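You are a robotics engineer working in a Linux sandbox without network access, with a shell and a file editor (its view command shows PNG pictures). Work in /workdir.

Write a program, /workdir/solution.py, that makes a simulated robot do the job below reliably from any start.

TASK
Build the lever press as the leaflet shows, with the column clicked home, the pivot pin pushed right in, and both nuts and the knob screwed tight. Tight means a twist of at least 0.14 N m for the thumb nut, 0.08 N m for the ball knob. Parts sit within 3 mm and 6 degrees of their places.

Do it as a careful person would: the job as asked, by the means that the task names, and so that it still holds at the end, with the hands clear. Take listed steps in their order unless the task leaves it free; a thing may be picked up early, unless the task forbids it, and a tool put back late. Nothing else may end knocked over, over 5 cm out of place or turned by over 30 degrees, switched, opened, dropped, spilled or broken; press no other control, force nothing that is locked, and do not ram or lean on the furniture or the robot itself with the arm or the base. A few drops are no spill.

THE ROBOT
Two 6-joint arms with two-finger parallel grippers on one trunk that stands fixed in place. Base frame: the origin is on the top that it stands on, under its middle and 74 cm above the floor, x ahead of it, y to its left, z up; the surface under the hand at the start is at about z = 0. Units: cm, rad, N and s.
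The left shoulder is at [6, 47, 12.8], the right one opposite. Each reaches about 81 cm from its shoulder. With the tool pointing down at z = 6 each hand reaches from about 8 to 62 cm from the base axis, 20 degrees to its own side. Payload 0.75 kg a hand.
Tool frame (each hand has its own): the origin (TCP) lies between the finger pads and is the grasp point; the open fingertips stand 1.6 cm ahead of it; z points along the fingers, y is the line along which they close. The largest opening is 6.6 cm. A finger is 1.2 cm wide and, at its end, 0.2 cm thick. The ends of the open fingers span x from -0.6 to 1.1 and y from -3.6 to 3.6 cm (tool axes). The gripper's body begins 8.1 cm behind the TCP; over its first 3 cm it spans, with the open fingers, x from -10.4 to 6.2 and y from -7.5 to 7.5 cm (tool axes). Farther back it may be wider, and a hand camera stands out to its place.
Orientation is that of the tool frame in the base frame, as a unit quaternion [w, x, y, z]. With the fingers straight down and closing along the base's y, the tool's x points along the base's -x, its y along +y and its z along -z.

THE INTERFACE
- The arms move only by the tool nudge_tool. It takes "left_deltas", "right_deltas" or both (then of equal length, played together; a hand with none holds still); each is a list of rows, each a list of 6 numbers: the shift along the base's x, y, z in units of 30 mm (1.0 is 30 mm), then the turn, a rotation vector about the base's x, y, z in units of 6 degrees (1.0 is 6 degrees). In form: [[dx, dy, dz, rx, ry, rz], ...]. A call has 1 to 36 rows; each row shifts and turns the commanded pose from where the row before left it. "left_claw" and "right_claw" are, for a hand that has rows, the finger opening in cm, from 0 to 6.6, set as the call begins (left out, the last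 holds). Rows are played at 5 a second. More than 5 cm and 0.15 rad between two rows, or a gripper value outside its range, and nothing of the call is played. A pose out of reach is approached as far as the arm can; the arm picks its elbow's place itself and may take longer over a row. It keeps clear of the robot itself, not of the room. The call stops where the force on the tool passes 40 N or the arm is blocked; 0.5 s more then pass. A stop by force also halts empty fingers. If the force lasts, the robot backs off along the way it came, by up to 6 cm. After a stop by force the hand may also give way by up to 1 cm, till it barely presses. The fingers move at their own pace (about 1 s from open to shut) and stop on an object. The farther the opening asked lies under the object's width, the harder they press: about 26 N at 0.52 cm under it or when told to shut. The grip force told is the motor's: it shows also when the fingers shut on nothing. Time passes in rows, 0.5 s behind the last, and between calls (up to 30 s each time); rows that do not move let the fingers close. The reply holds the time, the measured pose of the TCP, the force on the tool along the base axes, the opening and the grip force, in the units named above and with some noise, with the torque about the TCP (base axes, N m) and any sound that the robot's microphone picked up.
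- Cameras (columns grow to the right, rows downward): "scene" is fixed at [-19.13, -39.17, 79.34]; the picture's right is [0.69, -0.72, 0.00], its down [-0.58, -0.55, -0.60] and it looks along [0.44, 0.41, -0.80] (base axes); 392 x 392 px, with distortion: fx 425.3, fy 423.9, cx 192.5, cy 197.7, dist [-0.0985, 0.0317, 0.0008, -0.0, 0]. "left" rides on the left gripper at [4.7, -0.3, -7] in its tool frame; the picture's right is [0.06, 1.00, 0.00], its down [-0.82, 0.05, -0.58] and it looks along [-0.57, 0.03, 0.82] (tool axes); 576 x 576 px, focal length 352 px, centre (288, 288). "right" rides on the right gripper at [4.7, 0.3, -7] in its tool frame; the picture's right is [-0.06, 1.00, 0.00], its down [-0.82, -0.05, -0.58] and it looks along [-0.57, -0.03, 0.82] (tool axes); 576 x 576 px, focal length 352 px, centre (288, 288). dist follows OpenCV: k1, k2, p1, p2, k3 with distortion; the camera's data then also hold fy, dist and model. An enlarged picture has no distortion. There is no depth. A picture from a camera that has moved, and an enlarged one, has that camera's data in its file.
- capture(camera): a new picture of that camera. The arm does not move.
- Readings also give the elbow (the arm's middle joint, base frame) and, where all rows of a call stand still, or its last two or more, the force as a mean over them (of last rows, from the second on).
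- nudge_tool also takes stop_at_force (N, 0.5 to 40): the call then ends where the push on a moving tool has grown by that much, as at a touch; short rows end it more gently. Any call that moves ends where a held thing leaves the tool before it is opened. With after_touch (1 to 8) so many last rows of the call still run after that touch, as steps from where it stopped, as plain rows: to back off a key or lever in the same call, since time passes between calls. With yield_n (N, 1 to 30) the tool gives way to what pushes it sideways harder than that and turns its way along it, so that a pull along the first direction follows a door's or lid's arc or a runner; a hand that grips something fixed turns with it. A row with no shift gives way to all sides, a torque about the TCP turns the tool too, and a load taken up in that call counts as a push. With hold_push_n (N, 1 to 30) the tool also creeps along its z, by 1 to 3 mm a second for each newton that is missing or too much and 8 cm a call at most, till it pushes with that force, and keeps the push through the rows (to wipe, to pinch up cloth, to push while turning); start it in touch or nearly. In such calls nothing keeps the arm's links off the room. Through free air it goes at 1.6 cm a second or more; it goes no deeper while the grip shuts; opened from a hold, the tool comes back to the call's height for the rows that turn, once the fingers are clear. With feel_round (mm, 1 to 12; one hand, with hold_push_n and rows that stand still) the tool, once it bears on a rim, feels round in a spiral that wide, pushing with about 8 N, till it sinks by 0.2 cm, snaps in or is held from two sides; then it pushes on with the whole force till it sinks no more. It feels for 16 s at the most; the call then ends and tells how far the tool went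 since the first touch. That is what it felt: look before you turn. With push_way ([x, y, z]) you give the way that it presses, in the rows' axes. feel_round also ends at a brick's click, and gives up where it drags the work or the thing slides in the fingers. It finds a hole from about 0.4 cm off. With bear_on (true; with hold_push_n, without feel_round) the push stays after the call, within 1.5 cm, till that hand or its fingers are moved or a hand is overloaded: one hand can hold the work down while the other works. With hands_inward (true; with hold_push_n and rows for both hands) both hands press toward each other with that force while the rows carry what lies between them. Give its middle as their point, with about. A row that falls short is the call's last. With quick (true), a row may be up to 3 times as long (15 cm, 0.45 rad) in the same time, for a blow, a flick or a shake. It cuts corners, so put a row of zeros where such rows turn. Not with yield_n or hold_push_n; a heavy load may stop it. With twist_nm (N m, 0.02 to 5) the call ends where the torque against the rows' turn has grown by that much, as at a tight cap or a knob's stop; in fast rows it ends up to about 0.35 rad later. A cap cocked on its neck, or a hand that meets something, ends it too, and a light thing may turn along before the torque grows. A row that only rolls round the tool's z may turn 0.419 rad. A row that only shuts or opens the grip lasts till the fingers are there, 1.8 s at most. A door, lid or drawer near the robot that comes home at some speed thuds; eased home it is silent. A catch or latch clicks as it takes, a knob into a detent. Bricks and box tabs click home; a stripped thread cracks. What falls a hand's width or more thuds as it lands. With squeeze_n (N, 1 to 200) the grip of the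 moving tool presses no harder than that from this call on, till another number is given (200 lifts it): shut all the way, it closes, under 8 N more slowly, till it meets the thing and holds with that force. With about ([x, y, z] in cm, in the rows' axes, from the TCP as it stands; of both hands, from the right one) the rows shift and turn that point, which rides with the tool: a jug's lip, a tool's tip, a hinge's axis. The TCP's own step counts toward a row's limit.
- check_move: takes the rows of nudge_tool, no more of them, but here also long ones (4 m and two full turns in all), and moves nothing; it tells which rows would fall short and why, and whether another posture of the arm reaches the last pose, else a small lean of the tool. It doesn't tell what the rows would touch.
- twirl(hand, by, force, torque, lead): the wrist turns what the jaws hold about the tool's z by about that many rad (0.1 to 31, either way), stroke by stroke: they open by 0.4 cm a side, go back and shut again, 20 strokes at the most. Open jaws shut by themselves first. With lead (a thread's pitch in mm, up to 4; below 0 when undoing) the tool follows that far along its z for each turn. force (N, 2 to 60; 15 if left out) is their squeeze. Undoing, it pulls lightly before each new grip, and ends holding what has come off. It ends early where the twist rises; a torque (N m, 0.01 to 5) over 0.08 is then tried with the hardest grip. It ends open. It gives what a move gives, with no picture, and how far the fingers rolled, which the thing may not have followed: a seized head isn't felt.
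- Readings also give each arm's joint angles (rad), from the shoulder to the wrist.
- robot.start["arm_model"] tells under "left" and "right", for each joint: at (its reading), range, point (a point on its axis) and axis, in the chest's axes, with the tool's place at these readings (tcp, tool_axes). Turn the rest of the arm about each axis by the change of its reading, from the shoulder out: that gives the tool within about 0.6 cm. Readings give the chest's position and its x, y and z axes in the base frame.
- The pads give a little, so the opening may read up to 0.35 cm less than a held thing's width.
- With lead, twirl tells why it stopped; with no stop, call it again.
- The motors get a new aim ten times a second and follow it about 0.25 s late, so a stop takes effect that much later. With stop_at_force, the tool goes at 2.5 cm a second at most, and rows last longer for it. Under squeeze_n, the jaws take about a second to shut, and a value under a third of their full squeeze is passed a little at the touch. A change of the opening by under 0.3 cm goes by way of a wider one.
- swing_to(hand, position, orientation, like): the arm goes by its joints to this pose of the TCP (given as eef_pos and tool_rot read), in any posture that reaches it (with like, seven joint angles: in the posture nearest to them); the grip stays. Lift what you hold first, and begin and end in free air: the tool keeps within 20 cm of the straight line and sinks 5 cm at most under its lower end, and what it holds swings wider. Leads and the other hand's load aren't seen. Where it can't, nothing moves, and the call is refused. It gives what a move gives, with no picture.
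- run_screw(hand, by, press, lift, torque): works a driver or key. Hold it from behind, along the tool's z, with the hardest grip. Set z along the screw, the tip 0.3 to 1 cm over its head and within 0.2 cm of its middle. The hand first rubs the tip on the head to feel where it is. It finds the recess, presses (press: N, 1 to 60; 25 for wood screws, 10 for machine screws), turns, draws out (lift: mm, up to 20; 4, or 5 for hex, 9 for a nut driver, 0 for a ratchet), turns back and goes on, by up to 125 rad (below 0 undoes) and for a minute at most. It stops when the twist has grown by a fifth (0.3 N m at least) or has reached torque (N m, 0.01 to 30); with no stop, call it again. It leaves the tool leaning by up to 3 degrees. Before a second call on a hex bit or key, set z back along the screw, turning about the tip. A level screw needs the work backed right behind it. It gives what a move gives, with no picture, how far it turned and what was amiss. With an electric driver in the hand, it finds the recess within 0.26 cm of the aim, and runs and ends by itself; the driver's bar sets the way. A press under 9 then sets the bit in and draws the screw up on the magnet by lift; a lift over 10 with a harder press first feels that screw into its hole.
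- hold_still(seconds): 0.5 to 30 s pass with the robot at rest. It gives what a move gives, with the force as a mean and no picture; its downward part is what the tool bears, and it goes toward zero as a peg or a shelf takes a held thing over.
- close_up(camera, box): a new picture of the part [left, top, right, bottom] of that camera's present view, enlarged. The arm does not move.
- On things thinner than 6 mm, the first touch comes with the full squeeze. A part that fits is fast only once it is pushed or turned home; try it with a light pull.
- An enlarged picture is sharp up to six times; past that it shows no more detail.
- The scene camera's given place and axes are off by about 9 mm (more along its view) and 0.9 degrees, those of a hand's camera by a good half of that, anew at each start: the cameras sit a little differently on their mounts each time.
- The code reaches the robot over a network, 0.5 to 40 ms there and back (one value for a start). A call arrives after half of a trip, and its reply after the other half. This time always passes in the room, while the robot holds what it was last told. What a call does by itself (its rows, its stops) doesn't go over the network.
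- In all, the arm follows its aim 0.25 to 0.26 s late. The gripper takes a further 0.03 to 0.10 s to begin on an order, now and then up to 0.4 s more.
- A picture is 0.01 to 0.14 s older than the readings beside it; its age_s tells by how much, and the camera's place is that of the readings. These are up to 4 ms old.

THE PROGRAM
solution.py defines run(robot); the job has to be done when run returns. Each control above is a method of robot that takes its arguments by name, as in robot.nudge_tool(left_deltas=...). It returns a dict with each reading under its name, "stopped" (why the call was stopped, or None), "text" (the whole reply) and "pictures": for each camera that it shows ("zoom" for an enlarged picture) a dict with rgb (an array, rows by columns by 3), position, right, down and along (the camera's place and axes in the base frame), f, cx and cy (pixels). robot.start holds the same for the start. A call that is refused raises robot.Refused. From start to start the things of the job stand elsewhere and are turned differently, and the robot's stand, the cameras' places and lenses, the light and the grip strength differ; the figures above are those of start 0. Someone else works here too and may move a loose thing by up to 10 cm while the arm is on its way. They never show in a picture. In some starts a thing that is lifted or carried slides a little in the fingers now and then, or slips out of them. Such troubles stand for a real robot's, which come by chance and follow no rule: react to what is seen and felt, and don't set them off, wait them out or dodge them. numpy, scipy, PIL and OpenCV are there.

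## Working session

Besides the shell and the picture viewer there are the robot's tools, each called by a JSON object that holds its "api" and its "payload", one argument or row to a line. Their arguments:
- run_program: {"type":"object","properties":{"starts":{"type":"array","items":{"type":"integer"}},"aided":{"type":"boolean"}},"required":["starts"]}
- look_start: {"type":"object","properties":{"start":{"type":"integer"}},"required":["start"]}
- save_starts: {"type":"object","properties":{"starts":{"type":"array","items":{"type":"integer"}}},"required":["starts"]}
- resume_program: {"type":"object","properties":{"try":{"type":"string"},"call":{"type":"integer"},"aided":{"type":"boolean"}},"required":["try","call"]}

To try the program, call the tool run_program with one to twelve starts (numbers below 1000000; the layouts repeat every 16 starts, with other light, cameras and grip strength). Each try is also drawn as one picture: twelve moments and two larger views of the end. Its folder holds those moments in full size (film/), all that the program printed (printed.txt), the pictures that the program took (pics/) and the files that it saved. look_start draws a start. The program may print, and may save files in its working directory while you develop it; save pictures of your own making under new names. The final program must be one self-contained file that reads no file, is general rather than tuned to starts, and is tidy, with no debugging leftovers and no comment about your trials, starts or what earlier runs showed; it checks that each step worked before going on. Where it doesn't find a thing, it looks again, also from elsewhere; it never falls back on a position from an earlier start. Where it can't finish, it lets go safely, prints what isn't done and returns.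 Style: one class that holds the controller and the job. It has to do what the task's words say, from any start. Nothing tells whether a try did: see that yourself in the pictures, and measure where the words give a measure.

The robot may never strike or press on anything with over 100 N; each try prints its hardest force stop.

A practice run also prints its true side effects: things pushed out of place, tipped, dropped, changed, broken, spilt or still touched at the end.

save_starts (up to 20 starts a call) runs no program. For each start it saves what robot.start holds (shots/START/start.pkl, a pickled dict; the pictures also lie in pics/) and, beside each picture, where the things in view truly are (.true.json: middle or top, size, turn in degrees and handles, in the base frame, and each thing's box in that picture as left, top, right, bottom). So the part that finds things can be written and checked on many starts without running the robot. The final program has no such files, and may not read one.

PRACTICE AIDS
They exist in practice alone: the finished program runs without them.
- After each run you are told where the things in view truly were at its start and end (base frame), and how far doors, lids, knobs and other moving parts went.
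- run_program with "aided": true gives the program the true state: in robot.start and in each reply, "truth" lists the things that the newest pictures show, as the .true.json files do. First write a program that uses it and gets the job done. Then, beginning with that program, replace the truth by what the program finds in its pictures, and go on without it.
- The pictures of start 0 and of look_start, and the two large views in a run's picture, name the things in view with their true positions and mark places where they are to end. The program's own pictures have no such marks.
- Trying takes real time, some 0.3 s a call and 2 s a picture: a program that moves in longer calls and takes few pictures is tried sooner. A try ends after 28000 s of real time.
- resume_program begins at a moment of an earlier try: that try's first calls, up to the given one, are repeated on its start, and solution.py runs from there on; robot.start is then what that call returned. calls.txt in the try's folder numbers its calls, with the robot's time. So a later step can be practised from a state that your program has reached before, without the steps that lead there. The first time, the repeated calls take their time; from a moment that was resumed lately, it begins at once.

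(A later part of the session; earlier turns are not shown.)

```bash
cd /workdir && cat src/a_geom.py src/b_kit.py
```

```text
from types import SimpleNamespace

import cv2
import numpy as np
from scipy.spatial import ConvexHull
from scipy.spatial.transform import Rotation

# A plain record that equals only itself.
Bag = type("Bag", (SimpleNamespace,), {"__eq__": object.__eq__, "__hash__": object.__hash__})

# ---------------------------------------------------------------- frames (cm, rad)

PI = np.pi
DEG = PI / 180
X, Y, Z = np.eye(3)
norm = np.linalg.norm


def rot(vector):
    return cv2.Rodrigues(np.asarray(vector, float))[0]


def rotvec(matrix):
    return Rotation.from_matrix(matrix[..., :3, :3]).as_rotvec()


def frame(position=(0, 0, 0), axes=np.eye(3)):
    pose = np.eye(4)
    pose[:3, :3], pose[:3, 3] = axes, position
    return pose


def turn(vector):
    return frame(axes=rot(vector))


def inv(pose):
    return frame(-pose[:3, 3] @ pose[:3, :3], pose[:3, :3].T)


def carry(pose, points):
    return np.asarray(points, float) @ pose[:3, :3].T + pose[:3, 3]


def step(twist):
    return frame(twist[:3], rot(twist[3:]))


def twist_of(pose):
    return np.concatenate([pose[..., :3, 3], rotvec(pose)], -1)


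def adjoint(pose):
    """Takes a twist in the pose's own frame to the frame that the pose is given in."""
    axes = pose[:3, :3]
    return np.block([[axes, np.cross(np.eye(3), pose[:3, 3]) @ axes], [np.zeros((3, 3)), axes]])


def unit(vectors):
    return vectors / np.maximum(norm(vectors, axis=-1, keepdims=True), 1e-12)


def wrap(angle, period=2 * PI):
    return (angle + period / 2) % period - period / 2


def heading(pose):
    return np.arctan2(pose[1, 0], pose[0, 0])


def swing(start, end):
    """The shortest rotation that takes one direction to another, as a vector."""
    axis = np.cross(start, end)
    return unit(axis) * np.arctan2(norm(axis), start @ end)


# ---------------------------------------------------------------- solid models

def square(x, y, *levels):
    """Corners of stacked rectangles, each given as (z, half length, half width)."""
    return np.array([(x + i * a, y + j * b, z) for z, a, b in levels for i in (-1, 1) for j in (-1, 1)])


def lathe(x, y, *levels, sides=28):
    """Corners of stacked circles, each given as (z, radius)."""
    angles = np.arange(sides) * 2 * PI / sides
    return np.array([(x + r * np.cos(a), y + r * np.sin(a), z) for z, r in levels for a in angles])


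def crosswise(x, z, *levels):
    """A lathed solid along y."""
    return lathe(x, z, *levels)[:, [0, 2, 1]]


def slab(outline, half):
    """An outline in x and z, given a thickness along y."""
    return np.array([(x, y, z) for x, z in outline for y in (-half, half)])


def block(x, y, a, b, low, high, radius=0.0):
    """A box with rounded edges."""
    core = square(x, y, (low + radius, a - radius, b - radius), (high - radius, a - radius, b - radius))
    arc = np.array([(np.cos(t), np.sin(t), 0) for t in np.radians([0, 20, 45, 70, 90])])
    rounds = np.vstack([np.roll(arc, k, 1) for k in range(3)]) * radius
    return np.unique(np.vstack([c + rounds * np.sign(c - core.mean(0)) for c in core]).round(6), axis=0)


def make_shape(solids, holes=(), spacing=0.15, ball=None, berth=0.0):
    """A union of convex solids less convex holes, with sample points along all of its edges."""
    planes, rows = [], []
    for index, corners in enumerate([*solids, *holes]):
        hull = ConvexHull(corners)
        planes.append(hull.equations[np.unique(hull.equations.round(4) + 0.0, axis=0, return_index=True)[1]])
        side = 1 if index < len(solids) else -1
        for face, others in enumerate(hull.neighbors):
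            for k, other in enumerate(others):
                one, two = hull.equations[[face, other], :3]
                if other < face or one @ two > 0.9999:
                    continue
                a, b = corners[np.delete(hull.simplices[face], k)]
                length = norm(b - a)
                middle = unit(one + two)
                crease = 1.0 if one @ two < 0.88 else 0.3 * (length > 0.5 and np.sort(abs(middle))[1] > 0.7 and one @ two < 0.95)
                if not crease and length < 0.15:
                    continue
                count = max(1, round(length / spacing))
                for t in (np.arange(count) + 0.5) / count:
                    rows.append([*a + (b - a) * t, *(b - a) / length, *one, *two, *middle * side,
                                 crease, length / count, index])
    rows = np.array(rows)
    corners = np.vstack(solids)
    shape = Bag(solids=list(solids), planes=np.vstack(planes), starts=np.cumsum([0] + [len(p) for p in planes[:-1]]),
                ball=ball, berth=berth, corners=corners[ConvexHull(corners).vertices], low=corners.min(0), high=corners.max(0))
    shape.middle, shape.radius = (shape.low + shape.high) / 2, norm(shape.high - shape.low) / 2
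    across = np.cross(rows[:, 3:6], rows[:, 12:15])
    filled = sum(inside(shape, rows[:, :3] + 0.012 * (np.cos(a) * rows[:, 12:15] + np.sin(a) * across)).astype(int)
                 for a in (np.arange(24) + 0.37) * PI / 12)
    real = (filled > 0) & (filled < 23) & ((abs(filled - 12) > 1) | (rows[:, 15] < 1))
    shape.edges = rows[real & ((rows[:, 15] == 1) | (rows[:, 17] < len(solids)))]
    skin = np.vstack([corners, rows[rows[:, 17] < len(solids), :3]])
    shape.skin = skin[np.unique((skin / (4 * spacing)).round() + 0.0, axis=0, return_index=True)[1]]
    scatter = np.random.default_rng(0).uniform(shape.low, shape.high, (400, 3))
    shape.core = scatter[inside(shape, scatter)][:80]
    return shape


def depths(shape, points):
    """How far the points lie outside each solid and hole (below zero within it)."""
    return np.maximum.reduceat(points @ shape.planes[:, :3].T + shape.planes[:, 3], shape.starts, axis=1)


def inside(shape, points):
    within, count = depths(shape, points) < 0, len(shape.solids)
    return within[:, :count].any(1) & ~within[:, count:].any(1)


def hides(shape, points, eye):
    """Whether the shape lies between each point and the eye (all in the shape's frame)."""
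    span = norm(eye - points, axis=1)[:, None]
    rate = (eye - points) / span @ shape.planes[:, :3].T
    rate[abs(rate) < 1e-9] = 1e-9
    cut = -(points @ shape.planes[:, :3].T + shape.planes[:, 3]) / rate
    enter = np.maximum(np.maximum.reduceat(np.where(rate < 0, cut, -1e9), shape.starts, axis=1), 0.04)
    leave = np.minimum(np.minimum.reduceat(np.where(rate > 0, cut, 1e9), shape.starts, axis=1), span)
    count = len(shape.solids)
    probe = np.hstack([enter[:, :count], leave[:, count:]])[:, :, None] + 0.01
    within = (probe > enter[:, None]) & (probe < leave[:, None])
    return (within[..., :count].any(2) & ~within[..., count:].any(2)).any(1)


def gaps(bodies, obstacles, far=4.0):
    """The free distance from the bodies to each obstacle; both are lists of shapes with their poses."""
    middles = np.array([carry(pose, shape.middle) for shape, pose in obstacles])
    radii, berths = np.array([(shape.radius, shape.berth) for shape, _ in obstacles]).T
    result = far + berths
    for shape, pose in bodies:
        for k in np.flatnonzero(norm(middles - carry(pose, shape.middle), axis=1) < radii + shape.radius + result):
            other, between = obstacles[k][0], inv(obstacles[k][1]) @ pose
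            middle = carry(between, shape.middle)
            if norm(middle - np.clip(middle, other.low, other.high)) < shape.radius + result[k]:
                result[k] = min(result[k], depths(other, carry(between, shape.skin))[:, :len(other.solids)].min(),
                                depths(shape, carry(inv(between), other.skin))[:, :len(shape.solids)].min())
    return result - berths


# ---------------------------------------------------------------- the kit

def bore(x, y, radius, low, high, chamfer):
    """A round hole with a chamfered mouth."""
    return [lathe(x, y, (low, radius), (high - chamfer, radius)),
            lathe(x, y, (high - chamfer, radius), (high, radius + chamfer))]


def pocket(x, a, b, low, high, chamfer):
    """A rectangular hole with a chamfered mouth."""
    return [square(x, 0, (low, a, b), (high - chamfer, a, b)),
            square(x, 0, (high - chamfer, a, b), (high, a + chamfer, b + chamfer))]


def pin_hole(x, z, half):
    """A hole along y, chamfered at both ends."""
    return [crosswise(x, z, (0.1 - half, 0.415), (half - 0.1, 0.415)),
            *(crosswise(x, z, (s * (half - 0.1), 0.415), (s * half, 0.515)) for s in (-1, 1))]


SHAPES = {
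    "base": make_shape(
        [block(0, 0, 9.5, 4.8, 0, 1.4, 0.3), block(-6, 0, 2.2, 2.2, 1.25, 3.8, 0.13), block(6.45, 0, 0.8, 3.6, 1.3, 2.75, 0.1),
         *(lathe(0.5, y, (1.2, 0.29), (3.6, 0.29), (3.7, 0.2)) for y in (-3.2, 3.2))],
        pocket(-6, 1.22, 1.22, 1.4, 3.8, 0.16) + pocket(6.45, 0.27, 2.83, 1.4, 2.75, 0.13), 0.25),
    "plate": make_shape([block(0, 0, 2, 4.4, 0, 1)],
                        pocket(0, 1.13, 1.83, 0, 1, 0.1) + bore(0, -3.2, 0.34, 0, 1, 0.1) + bore(0, 3.2, 0.34, 0, 1, 0.1)),
    "nut": make_shape([lathe(0, 0, (0.4, 1.1), (1.3, 1.1), (1.4, 1.06)), lathe(0, 0, (0, 0.7), (0.4, 0.7))],
                      bore(0, 0, 0.34, 0, 1.4, 0.08)),
    "nest": make_shape([square(0, 0, (0, 1.04, 1.74), (0.06, 1.1, 1.8), (2.33, 1.1, 1.8))],
                       pocket(0, 0.34, 1.35, 1.2, 2.33, 0.06)),
    "guard": make_shape([square(0, 0, (0, 0.24, 2.8), (5.6, 0.24, 2.8), (6, 0.24, 2.4))]),
    "column": make_shape([square(0, 0, (0, 1.15, 1.15), (0.05, 1.2, 1.2), (9, 1.2, 1.2)),
                          square(0, 0, (9, 0.8, 0.8), (11.08, 0.8, 0.8), (11.23, 0.66, 0.66))]),
    "head": make_shape(
        [block(3.25, 0, 5.05, 1.7, 0, 2.4, 0.08), block(2.7, 0, 1.1, 0.635, 2.4, 6.8),
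         *(block(2.7, y, 1.1, 0.3825, 2.3, 8.8, 0.1) for y in (-1.0175, 1.0175))],
        [block(0, 0, 0.825, 0.825, 0, 2.4)] + bore(6.5, 0, 0.925, 0, 2.4, 0.12) + pin_hole(2.7, 7.6, 1.4), 0.2),
    "bush": make_shape([lathe(0, 0, (0, 0.83), (0.07, 0.9), (2.4, 0.9)), lathe(0, 0, (2.4, 1.3), (3.2, 1.3)),
                        lathe(0, 0, (3.2, 0.645), (3.7, 0.645))], bore(0, 0, 0.54, 0, 3.7, 0.08)),
    "spring": make_shape([lathe(0, 0, (0.21, 0.98), (1.99, 0.98))], [lathe(0, 0, (0.21, 0.745), (1.99, 0.745))]),
    "ram": make_shape([lathe(0, 0, (0, 0.4), (0.1, 0.5), (8.6, 0.5)), lathe(0, 0, (8.6, 1.1), (9.6, 1.1))]),
    "lever": make_shape(
        [slab([(-2.2, 0), (-1.23, 0), (-1.13, 0.4), (-1.13, 2), (-2.2, 2)], 0.6), block(0, 0, 1.13, 0.6, 0.4, 2),
         slab([(1.13, 0.4), (1.23, 0), (5.3, 0), (10.8, 1.1), (10.8, 2), (1.13, 2)], 0.6),
         lathe(9.95, 0, (2, 0.39), (3.1, 0.39), (3.2, 0.3))], pin_hole(0, 1.2, 0.6)),
    "pin": make_shape([lathe(0, 0, (-1.8, 1), (0, 1), sides=6)[:, [0, 2, 1]],
                       crosswise(0, 0, (0, 0.4), (2.88, 0.4), (3.1, 0.25))]),
    "knob": make_shape([lathe(0, 0, *((1.22 + 1.5 * np.sin(a), 1.5 * np.cos(a)) for a in np.linspace(-0.95, 1.45, 9)), sides=16)],
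                       ball=(1.22 * Z, 1.5)),
    "holder": make_shape([block(-2.6, 0, 2.2, 3.6, 0, 3), block(2.2, 0, 2.6, 3.6, 0, 1.58)],
                         [lathe(-2.6, 0, (0.4, 0.65), (3, 0.65)), block(2.6, 0, 0.4, 2.97, 0.4, 1.58)], 0.25),
    "leaflet": make_shape([slab([(-9.65, 0.2), (4.5, 26.5), (4.8, 26.35), (-9.35, 0.05)], 21)], spacing=0.5, berth=1.5),
}
SHAPES["spring"].corners = lathe(0, 0, (0, 1), (2.2, 1))  # It rests on its wire ends, beyond the rims that show.


def grip(point, across, width, tilt=0, lifts=True):
    """Where the pads meet a part, the line along which they close (None for any), the tool's best tilt,
    and whether the part can be lifted so or only slid along."""
    return Bag(point=np.array(point, float), across=across, width=width, tilt=tilt * DEG, lifts=lifts)


def kind(colour, turns, grips=(), host=None, places=(), depth=0.0, way=-Z, camera=None, rests=(-Z,)):
    """A part: its turns of symmetry (0 if round), its places on its host, how deep and which way it goes in,
    the side of the host from which that is best watched, and the directions in which it can lie on the table."""
    return Bag(colour=colour, turns=turns, grips=grips, host=host, places=[frame(p) for p in places],
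               depth=depth, way=way, camera=camera, rests=rests)


KINDS = {
    "base": kind("green", 1, [grip((-6, 0, 2.3), X, 4.4, lifts=False)]),
    "plate": kind("dark", 2, [grip((0, y, 0.8), X, 4, lifts=y == 0) for y in (0, 3, -3)], "base", [(0.5, 0, 1.4)], 2.3),
    "nut": kind("steel", 0, [grip((0, 0, 0.9), None, 2.2)], "plate", [(0, -3.2, 1), (0, 3.2, 1)], 1.3),
    "nest": kind("yellow", 2, [grip((0, 0, 1.95), X, 2.2), grip((0, 0, 1.95), Y, 3.6)], "plate", [(0, 0, 0)], 1.0),
    "guard": kind("yellow", 2, [grip((0, 0, 5), X, 0.5)], "base", [(6.45, 0, 1.4)], 1.4),
    "column": kind("steel", 4, [grip((0, 0, 10.2), X, 1.6)], "base", [(-6, 0, 1.4)], 2.4, camera=-X),
    "head": kind("green", 1, [grip((2.7, 0, 7.4), Y, 2.8)], "column", [(0, 0, 9)], 2.25, camera=-X),
    "bush": kind("yellow", 0, [grip((0, 0, 3.1), None, 2.6)], "head", [(6.5, 0, 0)], 2.4, camera=X),
    "spring": kind("blue", 0, [grip((0, 0, 1.4), None, 2)], "head", [(6.5, 0, 3.2)], 0.5, camera=X),
    "ram": kind("steel", 0, [grip((0, 0, 9.2), None, 2.2)], "head", [(6.5, 0, -3.2)], 8.6, camera=X),
    "lever": kind("red", 1, [grip((3.5, 0, 1.2), Y, 1.2)], "head", [(2.7, 0, 6.4)], 2.0, camera=-X),
    "pin": kind("steel", 1, [grip((0, -1.1, 0.05), X, 2, 15)], "head", [(2.7, -1.4, 7.6)], 3.1, way=Y, camera=-Y),
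    "knob": kind("dark", 0, [grip((0, 0, 1.3), None, 3)], "lever", [(9.95, 0, 2)], 1.2, camera=X),
    "holder": kind("wood", 1),
    "leaflet": kind("steel", 1),
}
PLAINEST_FIRST = "base leaflet head lever holder ram guard spring nest bush knob plate column pin nut".split()
TWISTS = {"nut": 0.14, "knob": 0.08}
IN_HOLDER = {"ram": frame((-2.6, 0, 0.4)), "guard": frame((2.6, 0, 0.4))}


def resting(shape, down, yaw, place):
    """The pose of a shape that lies on the table with its middle over that place."""
    axes = rot(Z * yaw) @ (rot(X * PI) if down[2] > 0.99 else rot(swing(down, -Z)))
    return frame([*(place[:2] - (axes @ shape.middle)[:2]), -(shape.corners @ axes[2]).min()], axes)
```

```bash
cd /workdir && cat src/c_vision.py src/d_arm.py
```

```text
# ---------------------------------------------------------------- fitting models to pictures

def lens_of(picture):
    return Bag(f=picture["f"], centre=np.array([picture["cx"], picture["cy"]]) - 0.5, size=np.array(np.shape(picture["rgb"])[1::-1]))


def prepare(picture):
    """A picture with the brightness and colour channels in which edges are sought."""
    rgb = np.asarray(picture["rgb"])[..., :3]
    red, green, blue = np.moveaxis(np.log(rgb.astype(np.float32) + 20), 2, 0)
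    channels = np.dstack([0.3 * red + 0.5 * green + 0.2 * blue, 0.8 * (red - green), 0.3 * (red + green) - 0.6 * blue])
    return Bag(**vars(lens_of(picture)), rgb=rgb, channels=channels, blurred={})


def blurred(view, sigma):
    if sigma not in view.blurred:
        view.blurred[sigma] = cv2.GaussianBlur(view.channels, (0, 0), sigma)
    return view.blurred[sigma]


def project(view, points):
    return view.centre + view.f * points[..., :2] / np.maximum(points[..., 2:], 0.1)


def rays(view, pixels):
    flat = (np.asarray(pixels, float) - view.centre) / view.f
    return np.concatenate([flat, np.ones_like(flat[..., :1])], -1)


def sample(image, pixels):
    pixels = np.asarray(pixels, np.float32)
    return cv2.remap(image, pixels[..., 0], pixels[..., 1], cv2.INTER_LINEAR, borderMode=cv2.BORDER_REPLICATE)


def screened(points, screens):
    """Which points (camera frame) lie behind one of the screens, each a shape with its pose."""
    result = np.zeros(len(points), bool)
    ways = unit(points)
    for shape, pose in screens:
        middle = carry(pose, shape.middle)
        near = ~result & (norm(np.cross(ways, middle), axis=1) < shape.radius)
        if near.any():
            back = inv(pose)
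            result[near] = hides(shape, carry(back, points[near]), back[:3, 3])
    return result


def outline(view, shape, pose, screens=(), most=500):
    """The model's edge points that show in the picture, with their directions and weights."""
    eye = inv(pose)[:3, 3]
    if shape.ball:
        middle, radius = shape.ball
        way, distance = unit(eye - middle), norm(eye - middle)
        ring = lathe(0, 0, (0, 1), sides=72) @ rot(swing(Z, way)).T
        points = middle + way * radius ** 2 / distance + ring * radius * np.sqrt(max(1 - (radius / distance) ** 2, 0.01))
        along, weight, rim = np.cross(way, ring), np.full(72, radius * PI / 36), np.ones(72, bool)
        keep = points[:, 2] > 0
    else:
        edges = shape.edges
        rim = ((eye - edges[:, :3]) * edges[:, 6:9]).sum(1) * ((eye - edges[:, :3]) * edges[:, 9:12]).sum(1) < 0
        points, along, weight = edges[:, :3], edges[:, 3:6], np.where(rim, 1, edges[:, 15]) * edges[:, 16]
        keep = weight > 0
        screens = [(shape, pose), *screens]
    seen = carry(pose, points)
    pixels = project(view, seen)
    keep = np.flatnonzero(keep & (seen[:, 2] > 1) & ((pixels > 3) & (pixels < view.size - 4)).all(1))
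    stride = len(keep) // (2 * most) + 1
    keep = keep[::stride]
    keep = keep[~screened(seen[keep], screens)]
    slant = norm(np.cross(unit(points[keep] - eye), along[keep]), axis=1)
    return Bag(points=points[keep], along=along[keep], weight=weight[keep] * slant * stride, rim=rim[keep])


def trace(view, line, pose):
    """Pixels and normals of an outline, and how a twist of the model moves it along the normals."""
    points, along = carry(pose, line.points), line.along @ pose[:3, :3].T
    flat = points[:, :2] / points[:, 2:]
    normals = unit(along[:, :2] - flat * along[:, 2:])[:, ::-1] * [1, -1]
    shift = np.column_stack([normals, -(normals * flat).sum(1)]) * view.f / points[:, 2:] @ pose[:3, :3]
    return project(view, points), normals, np.hstack([shift, np.cross(line.points, shift)])


def saturate(contrast):
    return contrast ** 2 / (contrast ** 2 + 0.035 ** 2) * (0.7 + 0.3 * contrast / (contrast + 0.15))


def edge_candidates(view, pixels, normals, reach, sigma):
    """Offsets and strengths of the best edges along each normal."""
    offsets = np.arange(-reach - 2, reach + 3, dtype=float)
    lines = pixels[:, None] + offsets[:, None] * normals[:, None]
    beside = normals[:, None, ::-1] * [1, -1] * sigma * 1.5
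    profile = sum(sample(blurred(view, sigma), lines + k * beside) for k in (-1, 0, 1)) / 3
    slope = norm(profile[:, 2:] - profile[:, :-2], axis=2) * 1.25 * np.hypot(sigma, 1)
    before, here, after = slope[:, :-2], slope[:, 1:-1], slope[:, 2:]
    peak = np.where((here > before) & (here >= after), here, 0)
    place = offsets[2:-2] + np.clip(0.5 * (after - before) / np.maximum(2 * here - before - after, 1e-9), -0.5, 0.5)
    best = np.argsort(-peak, axis=1)[:, :5]
    return np.take_along_axis(place, best, 1), saturate(np.take_along_axis(peak, best, 1))


def edge_maps(view, low, high, shrink):
    """Edge strength in eight directions over a window of the picture, one cell per `shrink` pixels."""
    grid = np.stack(np.meshgrid(np.arange(low[0] - 1, high[0] + 1), np.arange(low[1] - 1, high[1] + 1)), -1) * shrink
    sigma = round(0.3 + 0.45 * shrink, 1)
    patch = sample(blurred(view, sigma), grid)
    gain = 1.25 * np.hypot(sigma, 1) / shrink
    dx, dy = (patch[1:-1, 2:] - patch[1:-1, :-2]) * gain, (patch[2:, 1:-1] - patch[:-2, 1:-1]) * gain
    xx, xy, yy = (dx * dx).sum(2), (dx * dy).sum(2), (dy * dy).sum(2)
    strength = saturate(np.sqrt(xx + yy))
    maps = []
    for angle in np.arange(8) * PI / 8:
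        c, s = np.cos(angle), np.sin(angle)
        maps.append(strength * (((c * c * xx + 2 * c * s * xy + s * s * yy) / (xx + yy + 1e-9)) ** 4 - 0.15))
    return np.array(maps, np.float32)


def slide(view, shape, poses, reach, screens=(), count=3):
    """Slides each pose's outline over the picture by up to `reach` cm and returns the best matches."""
    distance = carry(poses[0], shape.middle)[2]
    scale = view.f / distance
    shrink = max(1, round(max(scale * reach / 24, scale * shape.radius / 70)))
    cells = int(scale * reach / shrink) + 1
    traces = []
    for pose in poses:
        line = outline(view, shape, pose, screens, 130)
        if len(line.points) > 8:
            pixels, normals, _ = trace(view, line, pose)
            bins = np.round(np.arctan2(normals[:, 1], normals[:, 0]) * 8 / PI).astype(int) % 8
            traces.append((pose, np.round(pixels / shrink).astype(int), bins, line.weight / line.weight.sum()))
    if not traces:
        return []
    every = np.vstack([t[1] for t in traces])
    low = every.min(0) - cells
    maps = edge_maps(view, low, every.max(0) + cells + 1, shrink)
    windows = np.lib.stride_tricks.sliding_window_view(maps, (2 * cells + 1,) * 2, (1, 2))
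    found = []
    for pose, pixels, bins, weight in traces:
        corner = pixels - cells - low
        score = np.tensordot(weight.astype(np.float32), windows[bins, corner[:, 1], corner[:, 0]], 1)
        peaks = np.argwhere(score == cv2.dilate(score, np.ones((5, 5))))
        middle = carry(pose, shape.middle)
        for row, column in peaks[np.argsort(-score[tuple(peaks.T)])[:count]]:
            offset = np.array([column - cells, row - cells, 0]) * shrink * middle[2] / view.f
            found.append((score[row, column], frame(offset) @ pose))
    return [pose for _, pose in sorted(found, key=lambda f: -f[0])[:count]]


def snap(view, shape, pose, spread, screens=(), reach=0.3, anchor=None):
    """Pulls a model onto the edges within `reach` cm; `spread` (sigmas or a covariance) ties it to `anchor`."""
    anchor = pose if anchor is None else anchor
    spread = np.asarray(spread, float)
    tie = np.linalg.inv(spread) if spread.ndim == 2 else np.diag(spread ** -2)
    scale = view.f / max(carry(pose, shape.middle)[2], 3)
    fine = np.hypot(0.6, 0.012 * scale)
    widths = np.geomspace(max(reach * scale / 2, 1.5 * fine), fine, 9)
    for stage in (widths[:3], widths[3:6], widths[6:]):
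        line = outline(view, shape, pose, screens)
        if len(line.points) < 8:
            return Bag(pose=pose, information=np.zeros((6, 6)), score=0.0, length=0.0)
        pixels, normals, jacobian = trace(view, line, pose)
        places, strengths = edge_candidates(view, pixels, normals, int(2.5 * stage[0]) + 2, 1.6 if scale > 70 else 0.8)
        base, change = twist_of(inv(anchor) @ pose), np.zeros(6)
        for width in np.repeat(stage, 3):
            odds = strengths * np.exp(-0.5 * ((places - (jacobian @ change)[:, None]) / width) ** 2)
            share = odds * strengths / (odds.sum(1, keepdims=True) + 0.1) * line.weight[:, None] * 2 / (width * fine)
            information = jacobian.T * share.sum(1) @ jacobian
            change = np.linalg.solve(information + tie, jacobian.T @ (share * places).sum(1) - tie @ base)
        pose = pose @ step(change)
    miss = places - (jacobian @ change)[:, None]
    odds = strengths * np.exp(-0.5 * (miss / (1.5 * fine)) ** 2)
    return Bag(pose=pose, information=information, score=odds.max(1) @ line.weight / line.weight.sum(),
               length=line.weight.sum(), checked=False)


def tempered(fit):
    """A fit's information, allowing for small faults of the model."""
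    eye = inv(fit.pose)[:3, 3]
    faults = np.diag([0.02] * 3 + [0.006] * 3) ** 2
    faults[:3, :3] += np.outer(eye, eye) * 0.008 ** 2
    return np.linalg.solve(np.eye(6) + fit.information @ faults, fit.information)


def level_spread(pose, shift, spin):
    """The covariance of a thing that may slide and spin on the level."""
    up = np.outer(pose[2, :3], pose[2, :3])
    return np.block([[(np.eye(3) - up) * shift ** 2 + up * 0.01 ** 2, 0 * up], [0 * up, np.eye(3) * 0.002 ** 2 + up * spin ** 2]])


def along_ray(pose, point, eye, height):
    """Shifts a pose along the line of sight until one of its points is at that height."""
    way = carry(pose, point) - eye
    return frame(way * ((height - eye[2]) / min(way[2], -0.1) - 1)) @ pose


def grounded(shape, pose, down, eye):
    """The nearest pose that rests on the table and looks the same from the eye."""
    axes = rot(swing(pose[:3, :3] @ down, -Z)) @ pose[:3, :3]
    level = frame(carry(pose, shape.middle) - axes @ shape.middle, axes)
    return along_ray(level, shape.middle, eye, ((shape.corners - shape.middle) @ down).max())


def half_turned(shape, pose):
    middle = carry(pose, shape.middle)
    return frame(middle, rot(Z * PI)) @ frame(-middle) @ pose


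def silhouettes(view, bodies):
    """A mask of the bodies, which are given in the camera's frame."""
    mask = np.zeros(view.size[::-1], np.uint8)
    for shape, pose in bodies:
        for solid in shape.solids:
            points = carry(pose, solid)
            front, behind = points[points[:, 2] > 1], points[points[:, 2] <= 1]
            if len(front):
                cuts = [front + (point - front) * (front[:, 2:] - 1) / (front[:, 2:] - point[2]) for point in behind]
                cv2.fillConvexPoly(mask, cv2.convexHull(project(view, np.vstack([front, *cuts])).astype(np.int32)), 1)
    return mask


def coloured(values, colour):
    """Which channel values, taken relative to the table's, have that colour."""
    depth, hue = norm(values[..., 1:], axis=-1), np.arctan2(values[..., 2], values[..., 1]) / DEG % 360
    if colour == "steel":
        return depth < 0.15
    if colour == "dark":
        return (depth < 0.17) & (values[..., 0] < -0.3)
    low, high, least = {"red": (5, 36, 0.2), "wood": (46, 64, 0.18), "yellow": (62, 88, 0.22),
                        "green": (155, 200, 0.1), "blue": (225, 262, 0.17)}[colour]
    return (hue > low) & (hue < high) & (depth > least)


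def blobs(view, table, colour, free):
    """Middles and areas (pixels) of the patches of that colour within a mask; grey things show by their edges."""
    values = blurred(view, 0.8) - table
    mask = coloured(values, colour) & free
    if colour in ("steel", "dark"):
        sharp = abs(values[..., 0] - cv2.GaussianBlur(values[..., 0], (0, 0), 2.0))
        edgy = ((cv2.GaussianBlur(sharp, (0, 0), 1.0) > 0.016) & free).astype(np.uint8)
        mask &= cv2.morphologyEx(edgy, cv2.MORPH_CLOSE, np.ones((21, 21))) > 0
    mask = cv2.morphologyEx(mask.astype(np.uint8), cv2.MORPH_CLOSE, np.ones((5, 5)))
    _, _, stats, middles = cv2.connectedComponentsWithStats(mask)
    return middles[1:], stats[1:, cv2.CC_STAT_AREA]


# ---------------------------------------------------------------- the robot's body and kinematics

UPPER, FORE, HAND, CRANK = np.hypot(30, 5.95), 30.0, 19.99, np.arctan2(5.95, 30)
LOWEST = np.array([-2.9, -1.6, 0.62, -2.8, 0.3, -2.95])
HIGHEST = np.array([2.9, 1.15, 2.9, 2.8, 2.12, 2.95])
MIDDLE = np.array([0.9, 0.1, 1.5, 0, 1.5, 0])
PACE = np.array([0.06, 0.05, 0.07, 0.09, 0.09, 0.11])
ARM_SPREAD = np.array([0.008, 0.008, 0.008, 0.04, 0.04, 0.04, *[0.006] * 6, 0.4, 0.25, 0.3, 0.005, 0.005])
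MOUNT_SPREAD = np.array([0.35, 0.35, 0.5, 0.006, 0.006, 0.006])
SLACK = np.array([0.06, 0.06, 0.06, 0.003, 0.003, 0.003])
HOLD_SPREAD = np.array([0.1, 0.03, 0.1, 0.012, 0.03, 0.012])
FOLLOW_SPREAD = np.array([0.06, 0.06, 0.06, 0.005, 0.005, 0.008])
STIFFNESS = np.array([120, 130, 550, 60, 150, 30]) * 145
PAD = np.array([0.3, 0, 1.0])

FINGERS = [make_shape([np.array([(x, s * y, z) for z, xs, ys in [(1.6, (-0.1, 0.89), (0, 0.18)), (-5, (-2.45, 2.26), (0.644, 2.91))]
                                 for x in xs for y in ys])], spacing=0.2) for s in (-1, 1)]
CARRIAGE = make_shape([block(0.2, 0, 3.2, 1.6, -8.2, -5)], spacing=0.4)
PALM = make_shape([block(0, 0, 2.5, 7.6, -10.5, -8.1), block(4.5, 0, 1.9, 2.2, -12, -6.6),
                   block(-6.8, 0, 5, 3.2, -15, -9.5), block(0, 0, 4, 4, -24, -10)], spacing=0.4)
LINK = make_shape([block(0, 0, 4.5, 4.5, -3, 32)], spacing=0.8)
FOOT = make_shape([lathe(0, 0, (0, 11), (1.2, 11), sides=12), lathe(0, 0, (0, 7.6), (17, 7.6), sides=12),
                   block(-10.5, 0, 9, 4, 0, 5.2)], spacing=0.6)
POST = make_shape([lathe(0, 0, (0, 5.6), (4.2, 5.6), (8, 4), (11.5, 3), sides=12),
                   np.vstack([lathe(0, 0, (11, 2.3), sides=8), lathe(-20, 0, (55, 2.5), sides=8)])], spacing=0.5)
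TABLE = make_shape([block(27.5, 0, 44.5, 60, -10, 0)], spacing=10)
WORKTOP = Bag(solids=[square(30, 0, (0, 40, 60))])


def links(arm, joints):
    """Frames of the upper arm, the forearm and the tool, and the joints' axes."""
    waist = rot(Z * arm.side * joints[0])
    upper = frame(arm.shoulder, waist @ rot(Y * (joints[1] + CRANK)))
    fore = frame(carry(upper, Z * UPPER), waist @ rot(Y * (joints[1] + joints[2])))
    rolled = fore[:3, :3] @ rot(Z * arm.side * joints[3])
    hand = rolled @ rot(Y * joints[4]) @ rot(Z * arm.side * joints[5])
    tool = frame(carry(fore, Z * FORE) + hand[:, 2] * HAND, hand)
    axes = [arm.side * Z, waist[:, 1], waist[:, 1], arm.side * rolled[:, 2], rolled[:, 1], arm.side * hand[:, 2]]
    return upper, fore, tool, np.array(axes)


def forward(arm, joints):
    return links(arm, joints)[2]


def jacobian(arm, joints):
    """The tool's twist, in its own axes, for a turn of each joint."""
    _, fore, tool, axes = links(arm, joints)
    pivots = np.array([arm.shoulder] * 2 + [fore[:3, 3]] + [carry(fore, Z * FORE)] * 3)
    return np.hstack([np.cross(axes, tool[:3, 3] - pivots) @ tool[:3, :3], axes @ tool[:3, :3]]).T


def backward(arm, tool):
    """Joint angles for a tool pose, with the elbow up."""
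    wrist = carry(tool, -Z * HAND) - arm.shoulder
    bend = np.arccos(np.clip((wrist @ wrist - UPPER ** 2 - FORE ** 2) / (2 * UPPER * FORE), -1, 1))
    waist = np.arctan2(wrist[1], wrist[0])
    lean = np.arctan2(norm(wrist[:2]), wrist[2]) - np.arctan2(FORE * np.sin(bend), UPPER + FORE * np.cos(bend))
    hand = (rot(Z * waist) @ rot(Y * (lean + bend))).T @ tool[:3, :3]
    return np.array([arm.side * waist, lean - CRANK, bend + CRANK, arm.side * np.arctan2(hand[1, 2], hand[0, 2]),
                     np.arccos(np.clip(hand[2, 2], -1, 1)), arm.side * np.arctan2(hand[2, 1], -hand[2, 0])])


def stand(arm):
    """How the arm's foot is truly shifted and tilted. The errors are joint offsets, joint gains, shift and tilt."""
    return frame(arm.shoulder + arm.errors[12:15], rot([*arm.errors[15:17], 0])) @ frame(-arm.shoulder)


def true_joints(arm, joints):
    return joints + arm.errors[:6] + arm.errors[6:12] * (joints - MIDDLE)


def tool_at(arm, joints):
    """Where the tool truly is at these joint readings."""
    return stand(arm) @ forward(arm, true_joints(arm, joints))


def joints_for(arm, tool):
    """The joint readings that truly bring the tool to this pose."""
    return (backward(arm, inv(stand(arm)) @ tool) - arm.errors[:6] + arm.errors[6:12] * MIDDLE) / (1 + arm.errors[6:12])


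def eye_jacobian(arm, joints):
    """The camera's twist, in its own axes, for a change of each error of the arm and of the mount."""
    turning = adjoint(inv(arm.mount)) @ jacobian(arm, true_joints(arm, joints))
    footing = adjoint(inv(tool_at(arm, joints) @ arm.mount) @ frame(arm.shoulder))[:, :5]
    return np.hstack([turning, turning * (joints - MIDDLE), footing, np.eye(6)])


def in_range(joints):
    return bool(np.all((joints > LOWEST) & (joints < HIGHEST)))


def finger_bodies(tool, opening):
    return [(finger, tool @ frame(Y * side * opening / 2)) for finger, side in zip(FINGERS, (-1, 1))]


def hand_bodies(tool, opening):
    return [*finger_bodies(tool, opening), (PALM, tool),
            *((CARRIAGE, tool @ frame(Y * side * (opening / 2 + 1.6))) for side in (-1, 1))]


def arm_bodies(arm, joints):
    tool = tool_at(arm, joints)
    load = [(arm.load.shape, tool @ arm.hold)] if arm.load else []
    return [*hand_bodies(tool, arm.opening), (LINK, links(arm, joints)[1]), *load]


def polar_pose(arm, bearing, reach, height, lean=0, roll=0, bank=0):
    """A tool pose given round the shoulder; the angles are in degrees and the bearing grows toward the other arm."""
    outward = turn(Z * arm.side * bearing * DEG)
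    attitude = turn(X * bank * DEG) @ turn(Y * (180 - lean) * DEG) @ turn(Z * arm.side * roll * DEG)
    return frame(arm.shoulder * [1, 1, 0]) @ outward @ frame([reach, 0, height]) @ attitude


def drawn_in(arm, tool, height, reach):
    """Joint angles for the tool raised to that height and drawn within that reach, or nearer if it must be."""
    outward = (tool[:3, 3] - arm.shoulder) * [1, 1, 0]
    for radius in np.arange(min(reach, norm(outward)), 0, -1.0):
        joints = joints_for(arm, frame(unit(outward) * radius - outward + Z * max(height - tool[2, 3], 0)) @ tool)
        if joints[2] > LOWEST[2]:
            break
    return np.clip(joints, LOWEST, HIGHEST)


def joint_line(start, end, pace=1.0):
    count = int(np.max(abs(end - start) / PACE) / pace) + 1
    return list(np.linspace(start, end, count + 1)[1:])


def straight_line(arm, start, end, stride=1.2):
    """Joint angles along a straight move of the tool, about `stride` cm apart."""
    change = twist_of(inv(start) @ end)
    count = int(max(norm(change[:3]), 15 * norm(change[3:])) / stride) + 1
    return [joints_for(arm, start @ step(change * (k + 1) / count)) for k in range(count)]


def row_between(start, end):
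    return np.array([*(end[:3, 3] - start[:3, 3]) / 3, *rotvec(end @ inv(start)) / (6 * DEG)])


def servo_lead(joints, sense):
    """How far each motor's aim must lie from its joint, against weight and friction, when moving in that sense."""
    reach = UPPER * np.sin(joints[1] + CRANK) + FORE * np.sin(joints[1] + joints[2])
    weight = np.array([0, -0.63 * (reach - 8.5), -7, 0, 0, 0])
    friction = np.array([2, 4 + 0.28 * reach, 2, 2.5, 3, 1.5])
    return (weight + friction * sense) / 1000
```

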